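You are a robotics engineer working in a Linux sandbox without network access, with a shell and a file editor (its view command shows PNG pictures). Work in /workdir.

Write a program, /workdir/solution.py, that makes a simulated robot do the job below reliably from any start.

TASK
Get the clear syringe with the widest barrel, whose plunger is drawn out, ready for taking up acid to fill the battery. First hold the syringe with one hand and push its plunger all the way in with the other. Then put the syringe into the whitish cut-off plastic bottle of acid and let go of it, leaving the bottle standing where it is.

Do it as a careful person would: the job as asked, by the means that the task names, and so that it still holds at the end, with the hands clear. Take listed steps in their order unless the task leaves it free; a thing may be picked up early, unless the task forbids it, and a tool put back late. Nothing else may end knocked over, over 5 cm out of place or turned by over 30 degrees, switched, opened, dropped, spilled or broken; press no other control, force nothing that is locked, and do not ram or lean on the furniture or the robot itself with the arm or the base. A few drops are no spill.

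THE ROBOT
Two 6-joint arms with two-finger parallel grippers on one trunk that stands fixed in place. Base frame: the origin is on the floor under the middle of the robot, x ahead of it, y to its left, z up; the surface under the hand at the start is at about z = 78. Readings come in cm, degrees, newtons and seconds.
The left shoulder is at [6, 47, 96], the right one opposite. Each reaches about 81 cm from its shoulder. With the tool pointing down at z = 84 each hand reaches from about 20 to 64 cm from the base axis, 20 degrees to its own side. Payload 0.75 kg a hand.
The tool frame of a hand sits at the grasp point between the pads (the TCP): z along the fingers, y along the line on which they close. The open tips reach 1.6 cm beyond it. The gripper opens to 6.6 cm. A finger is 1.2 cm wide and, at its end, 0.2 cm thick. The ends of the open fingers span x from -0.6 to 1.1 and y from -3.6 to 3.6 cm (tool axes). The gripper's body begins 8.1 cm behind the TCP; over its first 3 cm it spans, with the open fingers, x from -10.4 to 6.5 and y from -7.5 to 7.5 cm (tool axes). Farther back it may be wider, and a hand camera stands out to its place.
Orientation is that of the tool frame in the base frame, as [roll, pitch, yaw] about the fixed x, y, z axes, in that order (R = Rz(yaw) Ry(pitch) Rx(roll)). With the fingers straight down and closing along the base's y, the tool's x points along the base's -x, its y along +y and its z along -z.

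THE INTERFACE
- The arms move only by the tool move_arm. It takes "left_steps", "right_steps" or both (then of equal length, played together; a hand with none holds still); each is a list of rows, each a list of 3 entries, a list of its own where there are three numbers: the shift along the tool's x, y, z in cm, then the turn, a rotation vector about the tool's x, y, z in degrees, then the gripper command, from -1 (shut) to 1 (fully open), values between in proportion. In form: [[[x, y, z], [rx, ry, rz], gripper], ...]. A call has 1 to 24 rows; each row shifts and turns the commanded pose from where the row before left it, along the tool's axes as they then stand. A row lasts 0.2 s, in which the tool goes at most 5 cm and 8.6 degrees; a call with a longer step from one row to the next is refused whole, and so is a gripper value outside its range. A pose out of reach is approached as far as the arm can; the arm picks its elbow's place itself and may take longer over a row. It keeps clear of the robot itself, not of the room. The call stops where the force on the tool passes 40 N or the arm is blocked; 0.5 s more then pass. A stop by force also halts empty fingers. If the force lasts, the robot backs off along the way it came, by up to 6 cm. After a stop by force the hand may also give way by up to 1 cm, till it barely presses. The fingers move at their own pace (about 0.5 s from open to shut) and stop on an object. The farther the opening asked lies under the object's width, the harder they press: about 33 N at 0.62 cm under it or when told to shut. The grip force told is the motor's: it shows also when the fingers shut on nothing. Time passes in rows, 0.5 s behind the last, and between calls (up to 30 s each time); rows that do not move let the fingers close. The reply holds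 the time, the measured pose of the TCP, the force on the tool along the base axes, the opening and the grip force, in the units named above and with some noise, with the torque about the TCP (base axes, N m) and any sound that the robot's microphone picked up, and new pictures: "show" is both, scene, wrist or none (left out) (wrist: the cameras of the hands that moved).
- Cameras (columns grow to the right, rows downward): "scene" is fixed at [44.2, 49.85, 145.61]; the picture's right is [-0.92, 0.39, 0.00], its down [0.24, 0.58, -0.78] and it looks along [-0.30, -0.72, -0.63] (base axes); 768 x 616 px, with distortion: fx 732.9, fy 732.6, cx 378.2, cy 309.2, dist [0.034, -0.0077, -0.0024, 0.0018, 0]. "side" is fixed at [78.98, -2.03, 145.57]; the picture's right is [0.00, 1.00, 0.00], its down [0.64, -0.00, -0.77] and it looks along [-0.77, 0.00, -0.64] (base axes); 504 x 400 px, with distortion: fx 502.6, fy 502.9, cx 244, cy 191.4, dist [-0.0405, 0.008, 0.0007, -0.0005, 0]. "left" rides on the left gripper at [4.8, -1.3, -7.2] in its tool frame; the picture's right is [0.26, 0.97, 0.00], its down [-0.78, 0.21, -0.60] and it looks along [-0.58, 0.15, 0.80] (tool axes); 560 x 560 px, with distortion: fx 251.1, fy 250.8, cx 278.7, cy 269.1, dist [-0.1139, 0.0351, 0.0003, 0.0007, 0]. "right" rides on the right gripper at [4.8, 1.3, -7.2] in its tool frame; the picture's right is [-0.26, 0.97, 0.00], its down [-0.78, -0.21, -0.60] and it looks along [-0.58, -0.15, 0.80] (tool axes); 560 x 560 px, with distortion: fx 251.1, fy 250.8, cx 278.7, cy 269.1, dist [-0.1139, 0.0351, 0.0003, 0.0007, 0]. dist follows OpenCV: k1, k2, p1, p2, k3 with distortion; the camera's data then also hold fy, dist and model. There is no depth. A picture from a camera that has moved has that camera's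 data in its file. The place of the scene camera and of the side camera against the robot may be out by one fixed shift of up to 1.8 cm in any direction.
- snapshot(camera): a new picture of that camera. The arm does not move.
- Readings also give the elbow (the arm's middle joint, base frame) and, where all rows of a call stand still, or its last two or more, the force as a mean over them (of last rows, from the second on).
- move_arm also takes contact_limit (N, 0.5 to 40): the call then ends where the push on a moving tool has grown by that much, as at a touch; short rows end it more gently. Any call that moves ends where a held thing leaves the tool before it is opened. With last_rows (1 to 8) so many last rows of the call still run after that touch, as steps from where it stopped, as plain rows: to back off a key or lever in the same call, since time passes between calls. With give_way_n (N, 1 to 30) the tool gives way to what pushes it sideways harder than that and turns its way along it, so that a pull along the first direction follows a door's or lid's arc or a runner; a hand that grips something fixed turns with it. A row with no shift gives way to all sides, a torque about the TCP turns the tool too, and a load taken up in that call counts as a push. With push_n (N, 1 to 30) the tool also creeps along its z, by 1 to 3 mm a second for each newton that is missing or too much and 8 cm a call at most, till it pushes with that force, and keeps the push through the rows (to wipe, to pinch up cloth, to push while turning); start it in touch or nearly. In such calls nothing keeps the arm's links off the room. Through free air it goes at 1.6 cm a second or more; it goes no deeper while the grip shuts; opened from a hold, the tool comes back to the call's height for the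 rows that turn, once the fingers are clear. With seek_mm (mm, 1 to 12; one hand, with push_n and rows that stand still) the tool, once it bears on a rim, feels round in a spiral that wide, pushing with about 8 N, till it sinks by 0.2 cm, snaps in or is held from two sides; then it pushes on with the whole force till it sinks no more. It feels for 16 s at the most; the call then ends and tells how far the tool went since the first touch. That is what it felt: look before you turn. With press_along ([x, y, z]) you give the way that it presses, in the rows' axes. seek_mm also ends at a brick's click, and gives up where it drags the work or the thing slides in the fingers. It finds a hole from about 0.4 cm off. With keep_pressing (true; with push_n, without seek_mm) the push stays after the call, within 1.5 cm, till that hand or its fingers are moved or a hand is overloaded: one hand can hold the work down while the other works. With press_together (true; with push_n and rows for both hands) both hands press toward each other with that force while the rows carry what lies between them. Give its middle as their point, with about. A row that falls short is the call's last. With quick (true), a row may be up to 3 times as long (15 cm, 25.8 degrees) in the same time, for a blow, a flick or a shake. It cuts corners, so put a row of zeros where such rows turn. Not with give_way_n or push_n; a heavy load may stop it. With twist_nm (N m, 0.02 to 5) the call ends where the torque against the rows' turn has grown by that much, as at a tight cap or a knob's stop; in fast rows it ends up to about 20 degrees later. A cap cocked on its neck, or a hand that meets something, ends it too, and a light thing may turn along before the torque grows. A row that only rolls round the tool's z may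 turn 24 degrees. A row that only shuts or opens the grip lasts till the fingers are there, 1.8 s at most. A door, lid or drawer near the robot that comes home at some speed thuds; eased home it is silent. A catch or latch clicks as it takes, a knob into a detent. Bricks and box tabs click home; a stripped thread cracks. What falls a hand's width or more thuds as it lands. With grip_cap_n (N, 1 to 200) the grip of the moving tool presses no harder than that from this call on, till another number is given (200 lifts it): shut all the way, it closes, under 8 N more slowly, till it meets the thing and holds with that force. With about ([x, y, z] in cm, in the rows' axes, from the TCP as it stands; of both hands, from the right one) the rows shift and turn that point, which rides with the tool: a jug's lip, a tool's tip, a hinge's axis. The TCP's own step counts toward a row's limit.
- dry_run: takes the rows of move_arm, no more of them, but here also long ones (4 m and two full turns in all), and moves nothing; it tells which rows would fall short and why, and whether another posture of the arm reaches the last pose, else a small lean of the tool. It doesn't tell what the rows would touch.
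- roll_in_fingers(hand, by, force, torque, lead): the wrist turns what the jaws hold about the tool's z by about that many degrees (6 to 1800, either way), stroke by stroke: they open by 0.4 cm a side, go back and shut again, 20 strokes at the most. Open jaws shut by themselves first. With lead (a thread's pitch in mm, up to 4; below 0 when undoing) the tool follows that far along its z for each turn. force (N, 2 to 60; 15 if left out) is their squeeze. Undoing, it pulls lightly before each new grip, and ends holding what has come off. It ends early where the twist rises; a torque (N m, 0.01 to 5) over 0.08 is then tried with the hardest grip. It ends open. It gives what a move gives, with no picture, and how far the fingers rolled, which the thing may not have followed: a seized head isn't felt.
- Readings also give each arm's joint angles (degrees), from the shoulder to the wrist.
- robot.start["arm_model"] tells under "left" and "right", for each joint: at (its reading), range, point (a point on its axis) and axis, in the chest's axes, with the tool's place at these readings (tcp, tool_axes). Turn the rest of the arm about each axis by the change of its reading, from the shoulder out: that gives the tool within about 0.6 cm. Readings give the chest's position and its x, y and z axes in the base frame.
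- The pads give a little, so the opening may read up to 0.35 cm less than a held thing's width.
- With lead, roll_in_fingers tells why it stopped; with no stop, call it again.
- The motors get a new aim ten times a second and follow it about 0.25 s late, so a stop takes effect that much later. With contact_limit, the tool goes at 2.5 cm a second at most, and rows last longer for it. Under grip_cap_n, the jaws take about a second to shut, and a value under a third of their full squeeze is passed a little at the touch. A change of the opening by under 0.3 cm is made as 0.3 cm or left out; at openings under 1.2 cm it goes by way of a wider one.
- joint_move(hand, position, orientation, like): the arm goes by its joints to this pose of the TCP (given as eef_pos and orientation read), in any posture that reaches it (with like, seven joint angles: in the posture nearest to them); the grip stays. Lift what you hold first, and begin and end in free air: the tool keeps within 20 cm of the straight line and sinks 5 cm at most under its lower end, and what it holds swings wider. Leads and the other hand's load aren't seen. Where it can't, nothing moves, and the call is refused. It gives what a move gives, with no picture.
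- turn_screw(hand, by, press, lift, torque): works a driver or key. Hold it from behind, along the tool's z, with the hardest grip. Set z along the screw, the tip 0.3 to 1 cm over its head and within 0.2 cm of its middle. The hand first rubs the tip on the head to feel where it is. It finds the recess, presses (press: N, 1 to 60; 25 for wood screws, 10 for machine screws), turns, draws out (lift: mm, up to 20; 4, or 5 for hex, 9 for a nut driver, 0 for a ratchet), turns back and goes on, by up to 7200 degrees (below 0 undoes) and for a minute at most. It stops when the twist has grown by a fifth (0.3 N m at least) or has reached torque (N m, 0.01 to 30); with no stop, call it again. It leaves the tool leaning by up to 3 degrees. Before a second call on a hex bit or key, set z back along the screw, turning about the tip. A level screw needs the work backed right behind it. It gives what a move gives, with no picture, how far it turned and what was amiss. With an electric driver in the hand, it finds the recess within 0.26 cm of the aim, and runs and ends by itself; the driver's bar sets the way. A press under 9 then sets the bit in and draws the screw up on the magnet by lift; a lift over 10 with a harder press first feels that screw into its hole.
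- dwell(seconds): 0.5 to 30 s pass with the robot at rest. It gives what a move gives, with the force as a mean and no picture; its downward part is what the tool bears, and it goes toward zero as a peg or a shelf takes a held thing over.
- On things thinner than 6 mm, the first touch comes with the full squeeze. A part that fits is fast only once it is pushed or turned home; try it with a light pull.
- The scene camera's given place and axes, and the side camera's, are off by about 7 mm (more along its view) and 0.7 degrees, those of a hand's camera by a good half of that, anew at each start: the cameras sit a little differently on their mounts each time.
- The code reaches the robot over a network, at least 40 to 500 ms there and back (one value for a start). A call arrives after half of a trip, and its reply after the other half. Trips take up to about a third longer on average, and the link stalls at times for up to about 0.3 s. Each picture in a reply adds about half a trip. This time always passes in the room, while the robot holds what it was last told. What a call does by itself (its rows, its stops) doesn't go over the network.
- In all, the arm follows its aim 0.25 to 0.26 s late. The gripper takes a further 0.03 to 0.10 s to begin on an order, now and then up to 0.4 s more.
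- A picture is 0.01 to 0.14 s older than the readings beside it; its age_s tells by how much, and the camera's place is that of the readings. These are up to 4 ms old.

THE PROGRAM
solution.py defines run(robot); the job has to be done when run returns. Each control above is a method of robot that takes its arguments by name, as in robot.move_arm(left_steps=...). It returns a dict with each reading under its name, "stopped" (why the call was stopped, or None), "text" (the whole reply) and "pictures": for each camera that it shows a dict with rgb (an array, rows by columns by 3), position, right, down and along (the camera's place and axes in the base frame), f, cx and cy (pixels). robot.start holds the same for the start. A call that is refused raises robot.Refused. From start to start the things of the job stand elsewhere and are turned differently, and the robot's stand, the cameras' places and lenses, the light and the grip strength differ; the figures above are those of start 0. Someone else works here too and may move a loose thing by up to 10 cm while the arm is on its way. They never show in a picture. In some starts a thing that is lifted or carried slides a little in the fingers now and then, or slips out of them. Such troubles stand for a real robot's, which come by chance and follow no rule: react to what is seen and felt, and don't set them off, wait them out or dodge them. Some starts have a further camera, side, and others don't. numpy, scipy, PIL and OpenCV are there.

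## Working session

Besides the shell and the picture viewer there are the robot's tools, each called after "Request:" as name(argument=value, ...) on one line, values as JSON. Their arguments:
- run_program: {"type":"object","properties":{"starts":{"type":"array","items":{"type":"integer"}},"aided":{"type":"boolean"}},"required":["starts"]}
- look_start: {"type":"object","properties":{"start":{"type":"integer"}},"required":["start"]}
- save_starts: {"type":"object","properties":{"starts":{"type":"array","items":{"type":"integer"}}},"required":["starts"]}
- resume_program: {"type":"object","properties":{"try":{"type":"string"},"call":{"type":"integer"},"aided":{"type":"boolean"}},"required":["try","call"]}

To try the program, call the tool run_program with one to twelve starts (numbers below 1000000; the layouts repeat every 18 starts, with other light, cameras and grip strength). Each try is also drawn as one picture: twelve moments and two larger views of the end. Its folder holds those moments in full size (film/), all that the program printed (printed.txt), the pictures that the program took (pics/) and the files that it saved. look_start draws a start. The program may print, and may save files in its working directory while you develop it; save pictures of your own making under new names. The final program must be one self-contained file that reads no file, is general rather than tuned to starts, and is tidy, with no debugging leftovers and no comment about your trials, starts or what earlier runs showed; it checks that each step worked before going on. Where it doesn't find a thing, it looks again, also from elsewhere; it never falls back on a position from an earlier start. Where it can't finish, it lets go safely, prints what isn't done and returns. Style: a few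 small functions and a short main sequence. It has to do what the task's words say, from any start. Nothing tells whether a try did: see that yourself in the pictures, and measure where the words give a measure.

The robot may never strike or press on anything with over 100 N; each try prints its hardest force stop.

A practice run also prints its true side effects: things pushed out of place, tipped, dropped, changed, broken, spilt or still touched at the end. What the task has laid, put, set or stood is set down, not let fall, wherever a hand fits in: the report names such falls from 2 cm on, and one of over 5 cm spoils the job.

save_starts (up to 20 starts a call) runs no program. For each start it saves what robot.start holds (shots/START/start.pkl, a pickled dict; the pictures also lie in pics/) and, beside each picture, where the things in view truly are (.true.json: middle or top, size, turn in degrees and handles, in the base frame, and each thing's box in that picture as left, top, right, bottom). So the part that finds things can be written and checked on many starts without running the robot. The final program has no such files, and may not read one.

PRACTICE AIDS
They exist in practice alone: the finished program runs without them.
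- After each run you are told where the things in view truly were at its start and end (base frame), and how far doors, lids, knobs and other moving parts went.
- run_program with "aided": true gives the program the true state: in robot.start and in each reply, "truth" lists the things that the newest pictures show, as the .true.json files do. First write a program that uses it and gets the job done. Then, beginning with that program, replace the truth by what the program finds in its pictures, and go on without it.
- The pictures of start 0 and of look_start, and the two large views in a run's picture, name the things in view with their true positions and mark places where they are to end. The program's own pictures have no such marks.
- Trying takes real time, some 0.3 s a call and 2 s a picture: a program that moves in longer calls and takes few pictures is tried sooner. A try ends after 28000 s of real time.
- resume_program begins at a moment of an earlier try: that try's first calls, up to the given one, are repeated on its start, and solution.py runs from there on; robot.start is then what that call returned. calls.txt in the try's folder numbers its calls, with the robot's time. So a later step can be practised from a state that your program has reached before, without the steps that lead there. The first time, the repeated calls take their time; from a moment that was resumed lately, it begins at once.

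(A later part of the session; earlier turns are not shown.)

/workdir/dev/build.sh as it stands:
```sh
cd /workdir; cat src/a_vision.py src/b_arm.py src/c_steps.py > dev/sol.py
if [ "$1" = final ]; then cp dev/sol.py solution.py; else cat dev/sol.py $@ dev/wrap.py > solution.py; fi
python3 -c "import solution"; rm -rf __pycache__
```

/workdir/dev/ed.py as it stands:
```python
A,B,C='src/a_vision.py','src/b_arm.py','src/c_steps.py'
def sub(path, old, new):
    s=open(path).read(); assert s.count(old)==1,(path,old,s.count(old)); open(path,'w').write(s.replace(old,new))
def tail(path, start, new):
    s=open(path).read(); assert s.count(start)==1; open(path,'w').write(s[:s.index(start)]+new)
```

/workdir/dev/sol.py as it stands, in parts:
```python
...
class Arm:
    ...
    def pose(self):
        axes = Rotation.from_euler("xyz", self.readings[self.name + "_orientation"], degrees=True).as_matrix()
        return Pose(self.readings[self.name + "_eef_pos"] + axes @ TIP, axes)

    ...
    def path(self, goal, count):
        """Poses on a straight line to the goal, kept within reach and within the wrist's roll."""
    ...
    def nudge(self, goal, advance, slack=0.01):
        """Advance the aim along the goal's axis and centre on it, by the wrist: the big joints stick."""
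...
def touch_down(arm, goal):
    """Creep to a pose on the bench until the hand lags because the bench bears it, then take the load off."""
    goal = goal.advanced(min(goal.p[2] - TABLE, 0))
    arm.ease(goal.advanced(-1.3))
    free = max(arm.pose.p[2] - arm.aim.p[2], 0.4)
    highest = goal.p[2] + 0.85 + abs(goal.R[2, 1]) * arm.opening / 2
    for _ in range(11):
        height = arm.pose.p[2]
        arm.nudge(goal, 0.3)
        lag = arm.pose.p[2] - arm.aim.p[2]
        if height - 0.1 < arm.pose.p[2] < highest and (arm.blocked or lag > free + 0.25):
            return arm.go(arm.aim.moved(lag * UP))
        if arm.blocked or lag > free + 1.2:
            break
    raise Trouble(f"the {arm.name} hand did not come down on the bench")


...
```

```bash
cd /workdir && grep -n -B26 -A12 "left its fingers" runs/024_start6/trace.txt | sed 's/left joints allow.*\]//; s/right joints allow.*\]//' | cut -c1-220 | head -70
```

```text
31-      = plan_grasp (1.51 <[26.64 -5.49 78.  ] z[ 0.  0. -1.] x[0.2  0.98 0.  ]>) [fit 5] 0.0s  score 0.80 
32-      = choose_hands (left right <[27.24 -2.55 78.84] z[0.2  0.98 0.02] x[-0.98  0.2  -0.02]>) [fit 5] 4.7s  score 0.80 
33-21 t28.3 prepare>pick_up>hover>grip L [ 28.31  42.07 109.85] lag [ 0.31  0.07 -0.14] z [-0.   -0.02 -1.  ] Fz 5.7 w 6.6 q [ 11 -23 103   1 101  12] (r moved [-0.13 -0.07 -0.02])  
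34-      = plan_grasp (0.95 <[26.64 -5.49 78.  ] z[ 0.09 -0.02 -1.  ] x[ 0.2   0.98 -0.  ]>) [fit 5] 0.0s  score 0.80 
35-22 t33.2 prepare>pick_up>hover>travel L [ 25.68  -4.96 107.04] lag [-0.02  0.34  0.74] z [ 0.19 -0.27 -0.94] Fz 6.3 w 6.6 q [ 71  30  44  -5  88 -30]  
36-23 t35.2 prepare>pick_up>hover>travel L [25.58 -5.17 89.54] lag [-0.13  0.13  0.58] z [ 0.09 -0.02 -1.  ] Fz -0.3 w 6.6 q [ 71  43  52  -5  82 -30]  
37-24    pic scene  SYR [24.5, -8.0, 78.7] ax [0.19, 0.98, 0.02] now 3.5 BOT [35.5, -17.2, 84.3] -78.0
38-25    pic side  SYR [24.5, -8.0, 78.7] ax [0.19, 0.98, 0.02] now 3.5 BOT [35.5, -17.2, 84.3] -78.0
39-      = glance (20.00 <[ 35.48 -17.44  90.77] z[0. 0. 1.] x[-0.21  0.98  0.  ]>) [fit 7] 2.8s  score 0.80 
40-26 t39.4 prepare>pick_up>hover>view L [25.58 -5.18 89.47] lag [-0.13  0.12  0.51] z [ 0.09 -0.02 -1.  ] Fz 0.0 w 6.6 q [ 71  44  52  -5  82 -30]  
41-27    pic left  SYR [24.5, -8.0, 78.7] ax [0.19, 0.98, 0.02] now 3.5 BOT [35.5, -17.2, 84.3] -78.0
42-      = clear (0.83 <[24.56 -3.54 79.3 ] z[ 0.17  0.99 -0.  ] x[-0.99  0.17  0.01]> 3.51) [fit 9] 0.0s  score 0.83 
43-      = plan_grasp (0.63 <[24.05 -6.49 78.  ] z[ 0.09 -0.01 -1.  ] x[ 0.17  0.99 -0.  ]>) [fit 9] 0.0s  score 0.83 
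44-28 t44.3 prepare>pick_up>hover>grip L [25.67 -5.25 89.32] lag [-0.03  0.05  0.36] z [ 0.09 -0.02 -1.  ] Fz -2.7 w 2.81 q [ 71  44  52  -5  82 -30]  
45-29 t46.6 prepare>pick_up>hover L [24.06 -6.61 82.81] lag [ 0.35 -0.18  0.82] z [ 0.09 -0.03 -1.  ] Fz 5.3 w 2.81 q [ 73  49  54  -5  74 -25]  
46-30 t47.4 prepare>pick_up>hover>view L [24.03 -6.63 82.73] lag [ 0.32 -0.2   0.74] z [ 0.09 -0.02 -1.  ] Fz 5.1 w 2.81 q [ 73  49  54  -5  74 -25]  
47-31    pic left  SYR [24.5, -8.0, 78.7] ax [0.19, 0.98, 0.02] now 3.5 BOT [35.5, -17.2, 84.3] -78.0
48-      = clear (0.68 <[24.85 -3.41 79.01] z[0.16 0.99 0.01] x[-0.99  0.16  0.01]> 3.46) [fit 10] 0.0s  score 0.68 
49-32 t49.5 prepare>pick_up>touch_down>ease>nudge L [24.03 -6.5  81.01] lag [ 0.16 -0.28  0.72] z [ 0.09 -0.02 -1.  ] Fz 5.3 w 2.81 q [ 73  50  56  -5  72 -25]  
50-33 t50.8 prepare>pick_up>touch_down>ease>nudge L [24.14 -6.21 79.94] lag [ 0.06 -0.09  0.64] z [ 0.1 -0.  -1. ] Fz 4.3 w 2.81 q [ 73  51  56  -6  71 -24]  
51-34 t51.9 prepare>pick_up>touch_down>ease>nudge L [24.26 -6.18 79.09] lag [0.02 0.06 0.4 ] z [ 0.1   0.   -0.99] Fz 3.8 w 2.81 q [ 73  52  56  -6  71 -24]  
52-35 t52.7 prepare>pick_up>touch_down>nudge L [24.35 -6.35 78.84] lag [0.01 0.04 0.44] z [ 0.1  -0.   -0.99] Fz 2.9 w 2.81 q [ 73  52  56  -6  70 -24]  
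53-36 t53.6 prepare>pick_up>touch_down>nudge L [24.47 -6.72 78.86] lag [ 0.09 -0.31  0.75] z [ 0.11 -0.02 -0.99] Fz 4.4 w 2.81 q [ 73  52  56  -6  69 -24]  
54-37 t54.5 prepare>pick_up>touch_down L [24.49 -6.63 78.85] lag [ 0.1  -0.21 -0.01] z [ 0.11 -0.02 -0.99] Fz 1.4 w 2.81 q [ 73  52  56  -6  69 -24]  
55-38 t55.9 prepare>pick_up>grip L [24.55 -6.59 78.88] lag [ 0.17 -0.17  0.02] z [ 0.11 -0.01 -0.99] Fz 3.1 w 1.17 q [ 73  52  56  -6  70 -24]  
56-39 t57.7 prepare>pick_up>withdraw L [24.17 -6.03 79.9 ] lag [ 0.1   0.49 -3.46] z [ 0.1   0.02 -0.99] Fz -0.2 w 0.0 q [ 73  52  55  -6  73 -24] stopped in row 4 (left hand): the held thing left the tool; the commanded
57:PRINT Trouble: the left arm was stopped: the syringe has left its fingers.
58-40 t58.6 back_off>anchor L [24.12 -5.93 79.57] lag [-0.04  0.1  -0.33] z [ 0.1   0.02 -1.  ] Fz 5.4 w 0.0 q [ 73  52  55  -6  73 -24] 
59-41 t60.1 back_off>grip L [24.11 -5.84 79.42] lag [-0.05  0.2  -0.48] z [ 0.1   0.03 -0.99] Fz 4.7 w 2.4 q [ 73  52  55  -6  73 -24]  
60-42 t62.7 back_off>withdraw L [23.23 -5.34 85.99] lag [ 0.09  0.8  -3.38] z [ 0.08  0.08 -0.99] Fz -7.4 w 2.4 q [ 74  50  47  -6  87 -24]  
61-43 t63.6 back_off>anchor (l moved [ 0.05 -0.08  0.18]) R [ 28.38 -41.98 110.01] lag [0.38 0.02 0.02] z [-0.    0.01 -1.  ] Fz 5.5 w 6.6 q [ 12 -23 102   0 101  12] 
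62-44 t64.9 back_off>grip R [ 28.38 -41.98 110.01] lag [-0.01  0.    0.  ] z [-0.    0.01 -1.  ] Fz 4.8 w 6.6 q [ 12 -23 102   0 101  12]  
63-45 t66.9 survey>park>travel L [ 23.35  -6.31 103.22] lag [ 0.2  -0.17 -3.08] z [ 0.17 -0.21 -0.96] Fz 2.4 w 2.4 q [ 74  34  44  -6  88 -25]  
64-46 t72.0 survey>park>travel L [ 28.25  41.74 109.49] lag [ 0.25 -0.26 -0.5 ] z [-0.02  0.   -1.  ] Fz 3.4 w 2.4 q [ 13 -23 103   0 101  12]  
65-47    pic scene  SYR [24.3, -7.8, 78.7] ax [0.21, 0.98, 0.02] now 3.5 BOT [35.5, -17.2, 84.3] -78.0
66-48    pic side  SYR [24.3, -7.8, 78.7] ax [0.21, 0.98, 0.02] now 3.5 BOT [35.5, -17.2, 84.3] -78.0
67-      = find <[ 35.48 -17.44  90.78] z[0. 0. 1.] x[-0.22  0.98  0.  ]> [fit 12] 2.8s  score 0.80 
68-      = survey (20.00 <[ 35.48 -17.44  90.78] z[0. 0. 1.] x[-0.22  0.98  0.  ]>) [fit 12] 2.9s  score 0.80 
69-49    pic scene  SYR [24.3, -7.8, 78.7] ax [0.21, 0.98, 0.02] now 3.5 BOT [35.5, -17.2, 84.3] -78.0
```

```bash
cd /workdir && grep -n -m1 -B28 -A28 "met something" runs/024_start19/trace.txt | sed 's/left joints allow[^]]*\]//; s/right joints allow[^]]*\]//' | cut -c1-200
```

```text
119-95 t121.5 put_into_bottle>look_at_bottle>travel L [ 33.83 -10.31 106.4 ] lag [-0.11  0.37  0.1 ] z [ 0.26 -0.53 -0.81] Fz -9.2 w 1.48 q [64 35 43  0 67  0]  
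120-96 t122.3 put_into_bottle>look_at_bottle>travel L [ 33.98 -10.61 105.93] lag [0.03 0.07 0.81] z [ 0.26 -0.53 -0.8 ] Fz 7.2 w 1.48 q [64 35 43  0 66  0]  
121-97 t123.0 put_into_bottle>look_at_bottle>view L [ 33.97 -10.62 105.86] lag [0.02 0.06 0.74] z [ 0.26 -0.53 -0.8 ] Fz 7.2 w 1.48 q [64 35 43  0 65  0]  
122-98    pic left  SYR [35.7, -12.1, 102.6] ax [-0.35, 0.51, 0.78] now -0.0 BOT [40.1, -19.1, 84.3] -13.0
123-      = clear (0.75 <[ 39.84 -19.93  91.  ] z[-0.01 -0.02  1.  ] x[ 0.96 -0.27  0.  ]> 0.00) [fit 19] 0.0s  score 0.75 
124-99 t124.7 put_into_bottle>check_held>view L [ 33.97 -10.62 105.86] lag [0.02 0.06 0.74] z [ 0.26 -0.53 -0.8 ] Fz 7.3 w 1.48 q [64 35 43  0 65  0]  
125-100    pic left  SYR [35.7, -12.1, 102.6] ax [-0.35, 0.51, 0.78] now -0.0 BOT [40.1, -19.1, 84.3] -13.0
126-      = check_held None [fit 20] 0.2s <[ 0.03 -0.01 -0.82] z[ 0.14 -0.05 -0.99] x[0.99 0.03 0.14]> score 0.73 
127-101 t126.9 put_into_bottle L [ 37.36 -14.01 102.4 ] lag [-0.28  0.04  0.32] z [ 0.27 -0.64 -0.72] Fz -4.7 w 1.48 q [62 41 43  5 53 -4]  
128-102 t127.6 put_into_bottle>view L [ 37.37 -14.01 102.25] lag [-0.27  0.04  0.16] z [ 0.26 -0.64 -0.72] Fz -6.0 w 1.48 q [62 41 43  5 53 -4]  
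129-103    pic left  SYR [39.0, -16.0, 99.2] ax [-0.35, 0.62, 0.7] now -0.0 BOT [40.1, -19.1, 84.3] -13.0
130-      = clear (0.50 <[ 40.09 -19.66  90.95] z[-0.02 -0.01  1.  ] x[ 0.96 -0.26  0.02]> 0.00) [fit 21] 0.0s  score 0.50 
131-104 t130.0 put_into_bottle>ease>nudge L [ 38.31 -15.07  99.78] lag [-0.11 -0.05  0.55] z [ 0.28 -0.64 -0.71] Fz 3.1 w 1.48 q [61 44 43  5 49 -2]   GAP [0.31 0.04 3.38]
132-105 t131.3 put_into_bottle>ease>nudge L [ 38.67 -15.31  98.08] lag [0.1  0.14 0.5 ] z [ 0.29 -0.64 -0.72] Fz 1.9 w 1.48 q [61 45 43  4 48 -2]   GAP [-0.01 -0.27  1.69]
133-106 t132.6 put_into_bottle>ease>nudge L [ 38.6  -15.76  97.15] lag [0.08 0.17 0.47] z [ 0.28 -0.64 -0.71] Fz -0.7 w 1.48 q [62 46 43  5 46 -2]   GAP [-0.05 -0.06  0.68]
134-107 t133.6 put_into_bottle>ease>nudge L [ 38.73 -16.15  96.61] lag [0.13 0.1  0.52] z [ 0.29 -0.65 -0.7 ] Fz 5.4 w 1.48 q [62 47 43  5 45 -2]   GAP [ 0.09 -0.03  0.01]
135-108 t134.3 put_into_bottle>view L [ 38.74 -16.14  96.47] lag [0.14 0.1  0.38] z [ 0.29 -0.65 -0.7 ] Fz 6.3 w 1.48 q [62 47 43  5 45 -2]  
136-109    pic left  SYR [40.4, -18.2, 93.4] ax [-0.37, 0.63, 0.69] now -0.0 BOT [40.1, -19.1, 84.3] -13.0
137-      = clear (0.42 <[ 39.98 -19.51  90.89] z[-0.04  0.    1.  ] x[ 0.97 -0.24  0.04]> 0.00) [fit 22] 0.0s  score 0.42 
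138-110 t136.6 put_into_bottle>ease>nudge L [ 38.98 -17.25  93.28] lag [0.05 0.19 0.4 ] z [ 0.28 -0.66 -0.7 ] Fz 1.6 w 1.48 q [62 51 43  6 41 -3]   GAP [-0.05  0.02  3.5 ]
139-111 t138.0 put_into_bottle>ease>nudge L [ 39.36 -18.04  92.09] lag [0.18 0.1  0.8 ] z [ 0.29 -0.68 -0.67] Fz 6.2 w 1.48 q [62 52 43  6 37 -3]   GAP [ 0.27 -0.04  2.07]
140-112 t139.1 put_into_bottle>ease>nudge L [ 39.39 -18.23  91.43] lag [0.19 0.15 1.16] z [ 0.29 -0.69 -0.67] Fz 4.0 w 1.48 q [62 53 43  6 36 -4]   GAP [ 0.18 -0.02  1.38]
141-113 t140.3 put_into_bottle>ease>nudge L [ 39.52 -18.73  90.76] lag [ 0.26 -0.07  1.46] z [ 0.3  -0.69 -0.65] Fz 3.9 w 1.48 q [62 54 42  6 34 -4]   GAP [0.36 0.05 0.56]
142-114 t141.3 put_into_bottle>ease>nudge L [ 39.49 -18.83  90.66] lag [ 0.23 -0.2   1.99] z [ 0.3  -0.7  -0.65] Fz 10.7 w 1.48 q [62 54 43  7 34 -4]   GAP [0.39 0.12 0.44]
143-115 t142.3 put_into_bottle>ease>nudge L [ 39.47 -18.86  90.61] lag [ 0.21 -0.35  2.47] z [ 0.3  -0.7  -0.65] Fz 12.5 w 1.48 q [62 55 42  7 34 -4]   GAP [0.39 0.14 0.38]
144-116 t143.2 put_into_bottle>ease>nudge L [ 39.47 -18.83  90.52] lag [ 0.2  -0.47  2.85] z [ 0.3  -0.69 -0.66] Fz 8.9 w 1.48 q [62 55 42  6 34 -3]   GAP [0.33 0.12 0.31]
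145-117 t144.0 put_into_bottle>ease>nudge L [ 39.48 -18.87  90.48] lag [ 0.19 -0.65  3.21] z [ 0.3  -0.69 -0.65] Fz 17.0 w 1.48 q [62 55 42  6 34 -3]   GAP [0.35 0.13 0.26]
146-118 t144.8 put_into_bottle>ease>nudge L [ 39.46 -18.8   90.45] lag [ 0.16 -0.74  3.52] z [ 0.31 -0.69 -0.66] Fz 11.1 w 1.48 q [62 55 42  5 35 -3]   GAP [0.27 0.12 0.26]
147:PRINT Trouble: the left hand met something on its way.
148-119 t145.6 back_off>anchor R [ 27.98 -42.1  109.67] lag [-0.03 -0.1  -0.33] z [-0.02  0.01 -1.  ] Fz 4.5 w 3.99 q [ 12 -23 103   1 101  12] 
149-120 t146.7 back_off>grip R [ 27.98 -42.1  109.67] lag [ 0.   -0.02  0.02] z [-0.02  0.01 -1.  ] Fz 6.0 w 3.99 q [ 12 -23 103   1 101  12]  
150-121 t147.5 back_off>anchor L [ 39.45 -18.85  90.55] lag [ 0.15 -0.79  3.63] z [ 0.31 -0.69 -0.66] Fz 8.3 w 1.48 q [62 55 42  5 35 -3] 
151-122    pic scene  SYR [41.1, -20.8, 87.4] ax [-0.38, 0.59, 0.71] now -0.0 BOT [40.7, -20.1, 84.2] -17.0
152-123    pic side  SYR [41.1, -20.8, 87.4] ax [-0.38, 0.59, 0.71] now -0.0 BOT [40.7, -20.2, 84.2] -17.0
153-      = find <[ 39.18 -21.11  91.03] z[0. 0. 1.] x[ 0.95 -0.31  0.  ]> [fit 24] 2.5s  score 0.62 
154-      = survey (18.50 <[ 39.18 -21.11  91.03] z[0. 0. 1.] x[ 0.95 -0.31  0.  ]>) [fit 24] 2.5s  score 0.62 
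155-      = plan_laying (5.45 <[34.3   2.09 83.07] z[-0.54 -0.54 -0.64] x[ 0.45  0.45 -0.77]>) [fit 24] 0.3s  score 0.62 
156-124 t152.7 prepare>free_hands>lay_down>travel L [ 39.51 -19.01 101.63] lag [ 0.03 -0.21 -4.67] z [ 0.36 -0.78 -0.51] Fz -0.9 w 1.48 q [62 46 44  5 32 -3]  
157-125 t155.3 prepare>free_hands>lay_down>travel L [ 34.41   1.97 105.46] lag [ 0.11 -0.12 -0.84] z [-0.54 -0.54 -0.65] Fz 0.8 w 1.48 q [ 40  36  49  50  97 -88]  
158-126 t157.1 prepare>free_hands>lay_down>travel L [34.2   2.24 91.74] lag [-0.1   0.16 -0.33] z [-0.54 -0.53 -0.65] Fz 5.8 w 1.48 q [  40   39   70   50   82 -107]  
159-127 t157.8 prepare>free_hands>lay_down>check_held>view L [34.17  2.25 91.65] lag [-0.13  0.16 -0.43] z [-0.54 -0.54 -0.65] Fz 6.0 w 1.48 q [  40   39   70   50   82 -108]  
160-128    pic left  SYR [32.7, 0.7, 88.6] ax [0.44, 0.52, 0.73] now -0.0 BOT [40.7, -20.1, 84.3] -17.0
161-      = check_held None [fit 25] 0.2s <[ 0.02  0.   -0.96] z[-0.03 -0.11 -0.99] x[ 1.   -0.03 -0.02]> score 0.77 
162-      = plan_laying (6.43 <[30.11  0.45 83.8 ] z[ 0.77  0.   -0.64] x[0.64 0.   0.77]>) [fit 25] 0.3s  score 0.77 
163-129 t162.4 prepare>free_hands>lay_down L [30.08  0.91 87.07] lag [-0.04  0.46 -0.73] z [ 0.76  0.01 -0.65] Fz 2.0 w 1.48 q [ 81  34  89 -57  63 -68]  
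164-130 t164.8 prepare>free_hands>lay_down L [30.17  0.68 84.46] lag [0.06 0.22 1.36] z [ 0.76  0.01 -0.64] Fz 5.3 w 1.48 q [ 81  38  89 -60  61 -65]  left hand out of reach, approached as far as the 
165-131 t166.1 prepare>free_hands>lay_down>grip L [30.13  0.7  84.33] lag [-0.04  0.02 -0.13] z [ 0.76  0.01 -0.65] Fz 4.0 w 2.96 q [ 81  38  89 -59  61 -65]   heard: thud
166-132 t167.7 prepare>free_hands>lay_down>withdraw L [26.35  0.78 85.77] lag [ 0.03  0.12 -1.78] z [ 0.76  0.03 -0.65] Fz -7.1 w 2.96 q [ 85  36  89 -56  66 -66]  
167-133 t169.9 prepare>free_hands>lay_down>park>travel L [ 26.32   0.24 103.96] lag [ 0.   -0.43 -2.34] z [ 0.76  0.03 -0.65] Fz -8.1 w 2.96 q [ 86  24  72 -50  84 -91]  
168-134 t175.2 prepare>free_hands>lay_down>park>travel L [ 27.8   30.31 108.51] lag [ -0.21 -11.69  -1.49] z [ 0.22  0.01 -0.98] Fz 6.0 w 2.96 q [ 45 -22 105  -9  88 -20]  
169-135 t177.6 prepare>free_hands>lay_down>park>travel L [ 27.93  41.85 109.58] lag [-0.08 -0.15 -0.42] z [-0.01  0.01 -1.  ] Fz -9.3 w 2.96 q [ 13 -23 103   0 101  12]  
170-136    pic scene  SYR [34.6, -3.0, 78.7] ax [-0.94, -0.33, 0.02] now 0.0 BOT [40.7, -20.1, 84.3] -17.0
171-137    pic side  SYR [34.6, -3.0, 78.7] ax [-0.94, -0.33, 0.02] now 0.0 BOT [40.7, -20.1, 84.3] -17.0
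172-      = find <[28.38 -5.62 78.94] z[-0.94 -0.33  0.02] x[ 0.33 -0.94 -0.01]> [fit 27] 4.3s  score 0.81 
173-138 t183.4 prepare>pick_up>hover>grip R [ 27.98 -42.1  109.66] lag [ 0.   -0.02  0.01] z [-0.02  0.01 -1.  ] Fz 4.9 w 6.57 q [ 12 -23 103   1 101  12]  
174-      = plan_grasp (0.00 <[31.2  -4.62 78.  ] z[ 0.  0. -1.] x[-0.94 -0.33  0.  ]>) [fit 27] 0.0s  score 0.81 
175-139 t187.2 prepare>pick_up>hover>travel R [ 31.18  -4.81 105.7 ] lag [-0.02 -0.19 -0.6 ] z [ 0.01  0.01 -1.  ] Fz -11.9 w 6.57 q [ 59  30  44   0 105  39]  
```

```bash
cd /workdir && grep -n "touch_down\|pick_up>grip\|pick_up>withdraw\|check_held" runs/024_start6/trace.txt | sed 's/left joints allow[^]]*\]//; s/right joints allow[^]]*\]//' | cut -c1-190; cat dev/td.py; grep -h "pick_up>grip" runs/0[12]*/trace.txt | sed 's/.* w \([0-9.]*\) .*/\1/' | sort -n | tr '\n' ' '
```

```text
49:32 t49.5 prepare>pick_up>touch_down>ease>nudge L [24.03 -6.5  81.01] lag [ 0.16 -0.28  0.72] z [ 0.09 -0.02 -1.  ] Fz 5.3 w 2.81 q [ 73  50  56  -5  72 -25]   GAP [0.18 0.14 1.69]
50:33 t50.8 prepare>pick_up>touch_down>ease>nudge L [24.14 -6.21 79.94] lag [ 0.06 -0.09  0.64] z [ 0.1 -0.  -1. ] Fz 4.3 w 2.81 q [ 73  51  56  -6  71 -24]   GAP [-0.13  0.17  0.62]
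51:34 t51.9 prepare>pick_up>touch_down>ease>nudge L [24.26 -6.18 79.09] lag [0.02 0.06 0.4 ] z [ 0.1   0.   -0.99] Fz 3.8 w 2.81 q [ 73  52  56  -6  71 -24]   GAP [-0.18  0.12 -0.23]
52:35 t52.7 prepare>pick_up>touch_down>nudge L [24.35 -6.35 78.84] lag [0.01 0.04 0.44] z [ 0.1  -0.   -0.99] Fz 2.9 w 2.81 q [ 73  52  56  -6  70 -24]   GAP [-0.02  0.04  0.81]
53:36 t53.6 prepare>pick_up>touch_down>nudge L [24.47 -6.72 78.86] lag [ 0.09 -0.31  0.75] z [ 0.11 -0.02 -0.99] Fz 4.4 w 2.81 q [ 73  52  56  -6  69 -24]   GAP [ 0.33 -0.15  0.81]
54:37 t54.5 prepare>pick_up>touch_down L [24.49 -6.63 78.85] lag [ 0.1  -0.21 -0.01] z [ 0.11 -0.02 -0.99] Fz 1.4 w 2.81 q [ 73  52  56  -6  69 -24]  
55:38 t55.9 prepare>pick_up>grip L [24.55 -6.59 78.88] lag [ 0.17 -0.17  0.02] z [ 0.11 -0.01 -0.99] Fz 3.1 w 1.17 q [ 73  52  56  -6  70 -24]  
56:39 t57.7 prepare>pick_up>withdraw L [24.17 -6.03 79.9 ] lag [ 0.1   0.49 -3.46] z [ 0.1   0.02 -0.99] Fz -0.2 w 0.0 q [ 73  52  55  -6  73 -24] stopped in row 4 (left hand): the held thin
91:62 t101.9 prepare>pick_up>touch_down>ease>nudge L [23.97 -6.21 80.23] lag [-0.24  0.4  -0.77] z [ 0.    0.01 -1.  ] Fz 2.1 w 2.99 q [ 72  53  51   0  76 -29]   GAP [0.09 0.25 0.74]
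92:63 t103.0 prepare>pick_up>touch_down>ease>nudge L [24.3  -6.46 79.78] lag [-0.11  0.12 -0.47] z [ 0.02  0.   -1.  ] Fz 5.0 w 2.99 q [ 72  54  51  -1  75 -28]   GAP [ 0.28 -0.12  0.29]
93:64 t103.9 prepare>pick_up>touch_down>ease>nudge L [24.25 -6.17 79.29] lag [-0.11  0.18 -0.67] z [ 0.01  0.01 -1.  ] Fz 4.1 w 2.99 q [ 72  54  52  -1  74 -28]   GAP [-0.   -0.02 -0.2 ]
94:65 t104.8 prepare>pick_up>touch_down>nudge L [24.25 -6.14 79.14] lag [-0.11  0.21 -0.52] z [ 0.01  0.01 -1.  ] Fz 6.0 w 2.99 q [ 72  54  52  -1  74 -28]   GAP [-0.03 -0.01  0.95]
95:66 t105.7 prepare>pick_up>touch_down>nudge L [24.23 -6.12 78.85] lag [-0.12  0.25 -0.51] z [ 0.01  0.01 -1.  ] Fz 4.6 w 2.99 q [ 72  54  52  -1  74 -28]   GAP [-0.05  0.01  0.66]
96:67 t106.5 prepare>pick_up>touch_down>nudge L [24.23 -6.17 78.62] lag [-0.12  0.23 -0.44] z [ 0.01  0.01 -1.  ] Fz 5.1 w 2.99 q [ 72  54  52  -1  74 -28]   GAP [0.   0.   0.43]
97:68 t107.4 prepare>pick_up>touch_down>nudge L [24.25 -6.21 78.36] lag [-0.1   0.19 -0.4 ] z [ 0.02  0.01 -1.  ] Fz 4.4 w 2.99 q [ 72  54  53  -1  73 -28]   GAP [ 0.04 -0.03  0.17]
98:69 t108.2 prepare>pick_up>touch_down>nudge L [24.26 -6.2  78.19] lag [-0.08  0.17 -0.27] z [ 0.02  0.01 -1.  ] Fz 7.0 w 3.01 q [ 72  54  53  -1  73 -28]   GAP [ 0.03 -0.03  0.  ]
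99:70 t109.1 prepare>pick_up>touch_down>nudge L [24.28 -6.21 78.19] lag [-0.04  0.13  0.03] z [ 0.02  0.01 -1.  ] Fz 11.1 w 3.03 q [ 72  54  53  -1  73 -28]   GAP [ 0.04 -0.06  0.  ]
100:71 t110.0 prepare>pick_up>touch_down>nudge L [24.28 -6.23 78.19] lag [0.   0.09 0.33] z [ 0.02  0.01 -1.  ] Fz 10.0 w 3.03 q [ 72  54  53  -1  73 -29]   GAP [ 0.05 -0.06  0.  ]
101:72 t110.8 prepare>pick_up>touch_down>nudge L [24.28 -6.24 78.18] lag [0.04 0.04 0.62] z [ 0.02  0.01 -1.  ] Fz 15.0 w 3.03 q [ 72  54  53  -1  73 -29]   GAP [ 0.06 -0.07 -0.01]
102:73 t111.7 prepare>pick_up>touch_down>nudge L [24.29 -6.24 78.18] lag [ 0.09 -0.01  0.92] z [ 0.02  0.01 -1.  ] Fz 19.4 w 3.04 q [ 72  54  53  -1  73 -29]   GAP [ 0.06 -0.07 -0.01]
103:74 t112.5 prepare>pick_up>touch_down L [24.26 -6.19 78.18] lag [0.05 0.03 0.  ] z [ 0.02  0.01 -1.  ] Fz 11.0 w 2.99 q [ 72  54  53  -1  73 -28]  
104:75 t114.0 prepare>pick_up>grip L [23.69 -6.19 78.15] lag [-0.51  0.03 -0.03] z [ 0.01  0.01 -1.  ] Fz 12.6 w 1.21 q [ 72  54  53  -1  73 -28]  
105:76 t115.7 prepare>pick_up>withdraw L [23.39 -5.25 79.36] lag [-0.25  1.   -3.29] z [-0.01  0.07 -1.  ] Fz -7.8 w 1.21 q [ 72  54  51  -1  79 -28]  
106:77 t116.5 prepare>pick_up>check_held>view L [23.38 -5.24 79.36] lag [-0.26  1.01 -3.29] z [-0.01  0.07 -1.  ] Fz -8.3 w 1.21 q [ 72  54  51  -1  79 -28]  
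108:      = check_held None [fit 20] 0.2s <[ 3.08 -0.1  -0.7 ] z[ 1.   -0.01  0.03] x[-0.01 -1.   -0.04]> score 0.51 
172:132 t196.6 put_into_bottle>check_held>view R [ 35.28 -17.46 106.84] lag [-0.21 -0.02 -0.63] z [-0.01 -0.01 -1.  ] Fz -3.5 w 1.5 q [ 45  13  68   0 100   0]  
174:      = check_held None [fit 29] 0.2s <[ 0.01 -0.01 -0.88] z[-0.    0.03 -1.  ] x[ 1. -0. -0.]> score 0.74 
import re,glob,sys,numpy as np
for f in sorted(glob.glob(f'/workdir/runs/{sys.argv[1]}/trace.txt')):
    o=[];last=None
    for l in open(f):
        m=re.search(r'touch_down>(ease>)?nudge [LR] \[([^\]]*)\] lag \[([^\]]*)\].*Fz (\S+)',l)
        if m:
            s=f"{float(m.group(2).split()[2])-78:.2f}/{float(m.group(3).split()[2]):+.1f}/{float(m.group(4)):.0f}"
            if m.group(1): last=s
            else:
                if last: o.append('| '+last); last=None
                o.append(s)
        m=re.search(r'pick_up>grip .* w (\S+)',l)
        if m: o.append('w'+m.group(1))
    print(f.split('/')[-2][4:],*o)
1.16 1.17 1.17 1.17 1.17 1.17 1.17 1.17 1.17 1.17 1.17 1.17 1.17 1.17 1.17 1.17 1.17 1.17 1.17 1.17 1.17 1.18 1.18 1.18 1.18 1.18 1.18 1.18 1.18 1.18 1.18 1.18 1.18 1.18 1.18 1.18 1.18 1.18 1.18 1.18 1.18 1.18 1.18 1.18 1.18 1.18 1.18 1.18 1.18 1.18 1.18 1.18 1.18 1.18 1.18 1.18 1.18 1.18 1.18 1.18 1.18 1.19 1.19 1.19 1.19 1.19 1.19 1.19 1.19 1.19 1.19 1.19 1.19 1.19 1.19 1.19 1.19 1.19 1.19 1.19 1.19 1.19 1.19 1.19 1.19 1.19 1.19 1.19 1.19 1.19 1.19 1.19 1.19 1.19 1.2 1.2 1.2 1.2 1.2 1.2 1.2 1.2 1.2 1.2 1.2 1.2 1.2 1.2 1.2 1.2 1.2 1.2 1.2 1.2 1.2 1.2 1.2 1.2 1.2 1.2 1.2 1.21 1.21 1.21 1.21 1.21 1.21 1.21 1.21 1.21 1.21 1.21 1.21 1.21 1.21 1.21 1.21 1.21 1.21 1.21 1.21 1.21 1.22 1.22 1.22 1.22 1.22 1.22 1.22 1.22 1.22 1.22 1.22 1.23 1.23 1.23 2.96 2.99 2.99 2.99 2.99 2.99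 2.99 3.0 3.0 3.0 3.0 3.0 3.0 3.0 3.0 3.0 3.0 3.0 3.0 3.0 3.0 3.0 3.0 3.0 3.0 3.0 3.0 3.0 3.0 3.01 3.01 3.01 3.01 3.01 3.01 3.01 3.01 3.01 3.01 3.01 3.01 
```

```bash
cd /workdir && python3 dev/td.py '02[0-4]*' | cut -c1-190
```

```text
start1 | 1.29/+0.8/5 0.79/+0.6/4 0.32/+0.4/4 0.08/+0.5/5 0.08/+0.8/8 0.12/+1.1/11 w1.18 | 1.40/-0.1/5 0.90/-0.4/4 0.82/-0.2/6 0.59/-0.1/6 0.58/+0.1/12 0.56/+0.4/19 0.56/+0.7/19 w1.2 | 1.23/-
start12 | 1.27/+0.7/4 1.00/+0.7/5 0.64/+0.6/5 0.47/+0.8/6 0.14/+0.7/5 -0.10/+0.8/6 -0.15/+1.0/10 w1.2 | 1.26/-0.9/5 1.15/-0.8/4 0.90/-0.7/2 0.66/-0.7/4 0.15/-0.9/3 -0.02/-0.8/3 -0.03/-0.5/5 
start14 | 1.39/+0.6/4 1.05/+0.6/5 0.83/+0.7/6 0.58/+0.7/4 0.24/+0.7/6 0.04/+0.8/9 0.03/+1.1/15 w1.2 | 1.32/-0.9/2 0.95/-1.0/4 0.87/-0.9/4 0.55/-0.9/6 0.36/-0.8/6 0.38/-0.6/7 0.36/-0.2/8 0.34
start15 | 1.24/+0.6/4 0.88/+0.5/5 0.61/+0.6/5 0.30/+0.5/5 0.08/+0.6/4 -0.02/+0.8/10 -0.03/+1.1/17 w1.19
start9 | 1.34/+0.6/5 1.03/+0.6/5 0.84/+0.7/6 0.37/+0.5/5 0.05/+0.5/6 0.05/+0.8/11 0.06/+1.1/17 w1.19 | 1.87/-0.1/6 1.61/-0.1/5 1.29/-0.1/4 1.10/-0.0/8 1.09/+0.2/13 1.08/+0.5/22 w1.22 | 1.42/
start0 | 1.17/+0.5/3 0.87/+0.5/5 0.60/+0.5/5 0.30/+0.5/6 -0.07/+0.5/3 -0.20/+0.6/7 -0.21/+0.9/13 w1.17 | 1.51/-0.7/5 1.25/-0.7/2 0.95/-0.7/3 0.75/-0.7/6 0.76/-0.4/7 0.74/-0.1/11 0.73/+0.2/13
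start15 | 1.27/+0.6/5 1.02/+0.6/6 0.69/+0.6/6 0.40/+0.6/6 0.09/+0.6/5 -0.02/+0.8/7 -0.03/+1.1/16 w1.19 | 1.09/-0.9/4 0.79/-0.9/4 0.48/-0.9/4 0.32/-0.8/4 0.18/-0.7/4 -0.30/-0.9/3 -0.28/-0.6/6
start7 | 0.92/+0.3/2 0.69/+0.4/3 0.45/+0.5/6 0.14/+0.5/2 -0.06/+0.6/4 -0.06/+0.9/7 w1.17 | 1.08/-0.3/5 0.77/-0.3/4 0.45/-0.4/4 0.44/-0.2/9 0.44/-0.1/12 0.41/+0.1/14 0.40/+0.4/14 0.39/+0.6/17
start9 | 1.26/+0.5/4 1.06/+0.6/5 0.73/+0.6/5 0.43/+0.6/5 0.10/+0.5/6 0.05/+0.8/7 w1.19 | 2.21/-0.1/5 1.98/-0.0/5 1.66/-0.1/6 1.54/+0.0/8 1.53/+0.2/13 1.53/+0.5/15 1.53/+0.7/18 w1.22 | 1.31/-
start111 | 1.56/+0.8/6 1.05/+0.6/3 0.77/+0.6/5 0.49/+0.6/4 0.15/+0.6/4 0.05/+0.8/6 0.04/+1.0/9 w1.18
start116 | 1.48/+0.6/7 1.19/+0.6/6 0.92/+0.6/7 0.60/+0.6/7 0.26/+0.5/6 0.03/+0.6/8 0.02/+0.9/16 w1.19
start124 | 1.18/+0.3/3 1.03/+0.5/2 0.43/+0.1/3 0.22/+0.2/3 0.07/+0.3/4 0.05/+0.6/9 0.07/+1.0/11 w1.21
start125 | 1.32/+0.7/3 1.08/+0.8/5 0.78/+0.8/5 0.47/+0.8/5 0.22/+0.8/5 0.01/+0.9/6 0.01/+1.2/12 w1.18
start15 | 1.40/+0.7/6 1.03/+0.6/5 0.77/+0.6/6 0.46/+0.6/6 0.14/+0.6/6 0.00/+0.8/7 0.00/+1.1/11 w1.19
start62 | 1.30/+0.4/6 0.99/+0.4/6 0.63/+0.3/6 0.28/+0.3/6 0.04/+0.3/7 0.02/+0.6/20 0.01/+0.9/29 w1.17
start19 | 1.21/+0.7/3 0.94/+0.7/4 0.68/+0.8/6 0.15/+0.5/4 -0.04/+0.6/6 -0.06/+0.9/13 -0.06/+1.2/15 w1.18
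start20 | 1.44/+0.1/3 1.32/+0.3/4 1.02/+0.3/5 0.81/+0.4/5 0.38/+0.3/4 0.07/+0.3/5 -0.25/+0.3/6 -0.25/+0.6/10 -0.25/+0.9/13 w1.2 | 1.50/+0.9/4 1.28/+1.0/7 0.98/+1.0/6 0.69/+1.0/5 0.41/+1.0/6 
start22 | 1.51/+0.3/3 1.30/+0.4/4 0.92/+0.3/4 0.69/+0.3/6 0.69/+0.6/5 0.70/+0.9/7 w1.23
start23 | 1.44/-0.5/4 1.13/-0.5/4 0.66/-0.7/5 0.29/-0.7/3 0.29/-0.5/5 0.28/-0.2/10 0.28/+0.1/14 0.28/+0.4/17 0.28/+0.7/20 w1.2
start24 | 1.15/+0.6/4 1.00/+0.8/6 0.85/+0.9/6 0.44/+0.8/3 0.28/+1.0/6 0.28/+1.2/10 w1.23
start25 | 1.24/+0.6/5 0.96/+0.7/5 0.53/+0.5/5 0.19/+0.5/4 -0.09/+0.5/6 -0.10/+0.8/8 -0.11/+1.1/12 w1.17
start30 | 1.35/+0.8/6 1.05/+0.8/6 0.65/+0.7/6 0.47/+0.8/7 0.06/+0.7/4 -0.15/+0.8/7 -0.15/+1.1/10 w1.2 | 1.21/-0.8/0 1.17/-0.5/4 0.68/-0.7/3 0.57/-0.6/4 0.11/-0.7/3 -0.01/-0.5/5 -0.10/-0.3/6 
start0 | 1.24/+0.6/5 0.95/+0.6/6 0.61/+0.6/5 0.27/+0.5/6 -0.04/+0.5/5 -0.21/+0.7/10 -0.21/+1.0/13 w1.17
start10 | 1.15/+0.4/4 0.88/+0.4/4 0.58/+0.4/5 0.54/+0.6/4 0.20/+0.6/5 0.21/+0.9/6 w1.19
start15 | 1.32/+0.6/5 1.07/+0.7/5 0.71/+0.6/6 0.39/+0.6/5 0.09/+0.6/5 -0.01/+0.8/9 -0.02/+1.1/15 w1.19
start17 | 1.48/+0.7/5 1.28/+0.8/6 0.96/+0.7/5 0.73/+0.8/5 0.40/+0.8/4 -0.01/+0.7/7 -0.01/+1.0/9 w1.18
start19 | 1.51/+0.3/3 1.17/+0.2/2 0.98/+0.3/3 0.99/+0.6/6 0.38/+0.4/2 0.11/+0.4/4 0.05/+0.6/9 0.04/+0.9/13 w1.18 | 1.60/-0.3/4 1.28/-0.3/5 0.99/-0.3/5 0.69/-0.3/6 0.37/-0.3/5 0.11/-0.3/5 0.0
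start22 | 1.60/+0.4/3 1.10/+0.2/3 0.94/+0.3/2 0.71/+0.4/4 0.69/+0.7/5 0.67/+1.0/10 w1.23
start24 | 1.36/+0.6/6 1.05/+0.6/6 0.79/+0.6/6 0.44/+0.6/6 0.21/+0.6/6 0.08/+0.8/8 0.08/+1.1/13 w1.19
start35 | 1.25/+0.4/3 0.84/+0.3/4 0.68/+0.4/5 0.44/+0.5/3 0.01/+0.4/2 -0.04/+0.6/6 -0.04/+0.9/8 w1.18
start4 | 1.36/+0.8/6 0.81/+0.5/2 0.47/+0.5/3 0.11/+0.4/2 0.02/+0.6/5 0.02/+0.9/8 0.01/+1.2/11 w1.19
start6 | 1.09/+0.4/4 0.84/+0.4/3 0.86/+0.8/4 w1.17 | 1.29/-0.7/4 1.14/-0.5/6 0.85/-0.5/5 0.62/-0.4/5 0.36/-0.4/4 0.19/-0.3/7 0.19/+0.0/11 0.19/+0.3/10 0.18/+0.6/15 0.18/+0.9/19 w1.21
start7 | 1.17/+0.5/4 0.86/+0.5/5 0.59/+0.5/4 0.31/+0.6/4 -0.07/+0.5/4 -0.07/+0.8/5 w1.17
start8 | 1.26/+0.5/6 0.90/+0.4/6 0.63/+0.5/6 0.34/+0.5/6 0.04/+0.5/6 -0.01/+0.7/15 0.01/+1.1/26 w1.17
```

```bash
cd /workdir && python3 - <<'E'
import sys; sys.path.insert(0,'dev')
from ed import *
sub(C,'''    for _ in range(11):
        height = arm.pose.p[2]
        arm.nudge(goal, 0.3)
        lag = arm.pose.p[2] - arm.aim.p[2]
        if height - 0.1 < arm.pose.p[2] < highest and (arm.blocked or lag > free + 0.25):
''','''    stalls = 0
    for _ in range(13):
        height = arm.pose.p[2]
        arm.nudge(goal, 0.3)
        lag = arm.pose.p[2] - arm.aim.p[2]
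        stalls = stalls + 1 if arm.pose.p[2] > height - 0.12 else 0
        if arm.pose.p[2] < highest and (arm.blocked or stalls >= 2 and lag > free + 0.25):
''')
E
sh dev/build.sh; cat dev/contacts.py | head -30; cat dev/moved.py; cat dev/stats.py | head -30
```

```text
import re,glob,sys,numpy as np,collections
F=collections.defaultdict(list); M=collections.defaultdict(list); Lg=collections.defaultdict(list); extra=collections.Counter()
for f in sum((glob.glob(f'/workdir/runs/{p}/trace.txt') for p in sys.argv[1:]),[]):
    n=f.split('start')[1].split('/')[0]; L=[l for l in open(f) if ' lag ' in l]
    for l,nx in zip(L,L[1:]+['']):
        w=l.split()[2].replace('prepare>','')
        F[w].append((abs(float(re.search(r'Fz (\S+)',l).group(1))),n))
        m=re.search(r'moved \[([^\]]*)\]',l)
        M[w].append((round(float(np.linalg.norm([float(x) for x in m.group(1).split()])),2) if m else 0,n))
        t=re.sub(r'.* q \[[^\]]*\]','',l); t=re.sub(r'\([lr] moved[^)]*\)|GAP.*|(left|right) joints allow[^\]]*\]','',t).strip()
        if t: extra[w,re.sub(r'[\d.]+','#',t)]+=1
for w in F:
    print(w[-48:].ljust(48),'F',*[f'{a:.0f}@{b}' for a,b in sorted(F[w])[::-1][:3]],'| other moved',*[f'{a}@{b}' for a,b in sorted(M[w])[::-1][:2] if a])
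for k,v in extra.items(): print(v,k)
import re,glob,json,sys,numpy as np
np.set_printoptions(precision=1,suppress=True)
def truth(i):
    T={}
    for f in glob.glob(f'/workdir/shots/{i}/pics/*.true.json'):
        d=json.load(open(f))
        L=d if isinstance(d,list) else next(v for v in d.values() if isinstance(v,list))
        for t in L: T[t['name']]=t
    s=T['wide syringe']; a=np.radians(s['yaw'])
    return np.array(s['centre'][:2])-4.6*np.array([np.cos(a),np.sin(a)]), np.array(T['cut-off plastic bottle']['centre'][:2])
v=lambda s: np.array([float(x) for x in s.split()])[:2]
for f in sorted(glob.glob(f'/workdir/runs/{sys.argv[1]}/trace.txt')):
    n=int(f.split('start')[1].split('/')[0]); S,B=truth(n%18); t=open(f).read()
    seen=[v(m) for m in re.findall(r'= choose_hands \(\w+ \w+ <\[([^\]]*)\]',t)]
    grip=[v(m) for m in re.findall(r'pick_up>touch_down [LR] \[([^\]]*)\]',t)]
    bot=[v(m) for m in re.findall(r'= survey \([\d.]+ <\[([^\]]*)\]',t)]
    cost=re.findall(r'= plan_grasp \(([\d.]+)',t)
    print(f.split('/')[-2], n%18, 'syr off',[round(float(np.linalg.norm(s-S)),1) for s in seen],'grip-flange',[round(float(np.linalg.norm(s-S)),1) for s in grip],'bot off',[round(float(np.linalg.norm(b-B)),1) for b in bot],'cost',cost[-1], 'troubles',t.count('PRINT Trouble'))
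import sys,pickle,glob,collections,numpy as np,re
D=collections.defaultdict(list)
for d in sorted(sum((glob.glob('runs/'+p) for p in sys.argv[1:]),[])):
    c=collections.Counter()
    for f in pickle.load(open(d+'/fits.pkl','rb')):
        w=f['where']
        if 'empty' in w or 'before' in w: continue
        w='>'.join(dict.fromkeys(x for x in w.split('>') if x not in('prepare','fit','fit_syringe','')));c[w]+=1
        if c[w]<=2: D[w,c[w]].append((round(float(f['score']),2),d.split('start')[1]))
for k,v in D.items(): v.sort(); print(k[0][-52:].ljust(52),k[1],len(v),'med',v[len(v)//2][0],' '.join(f'{a}@{b}' for a,b in v[:4]),'max',v[-1][0])
```

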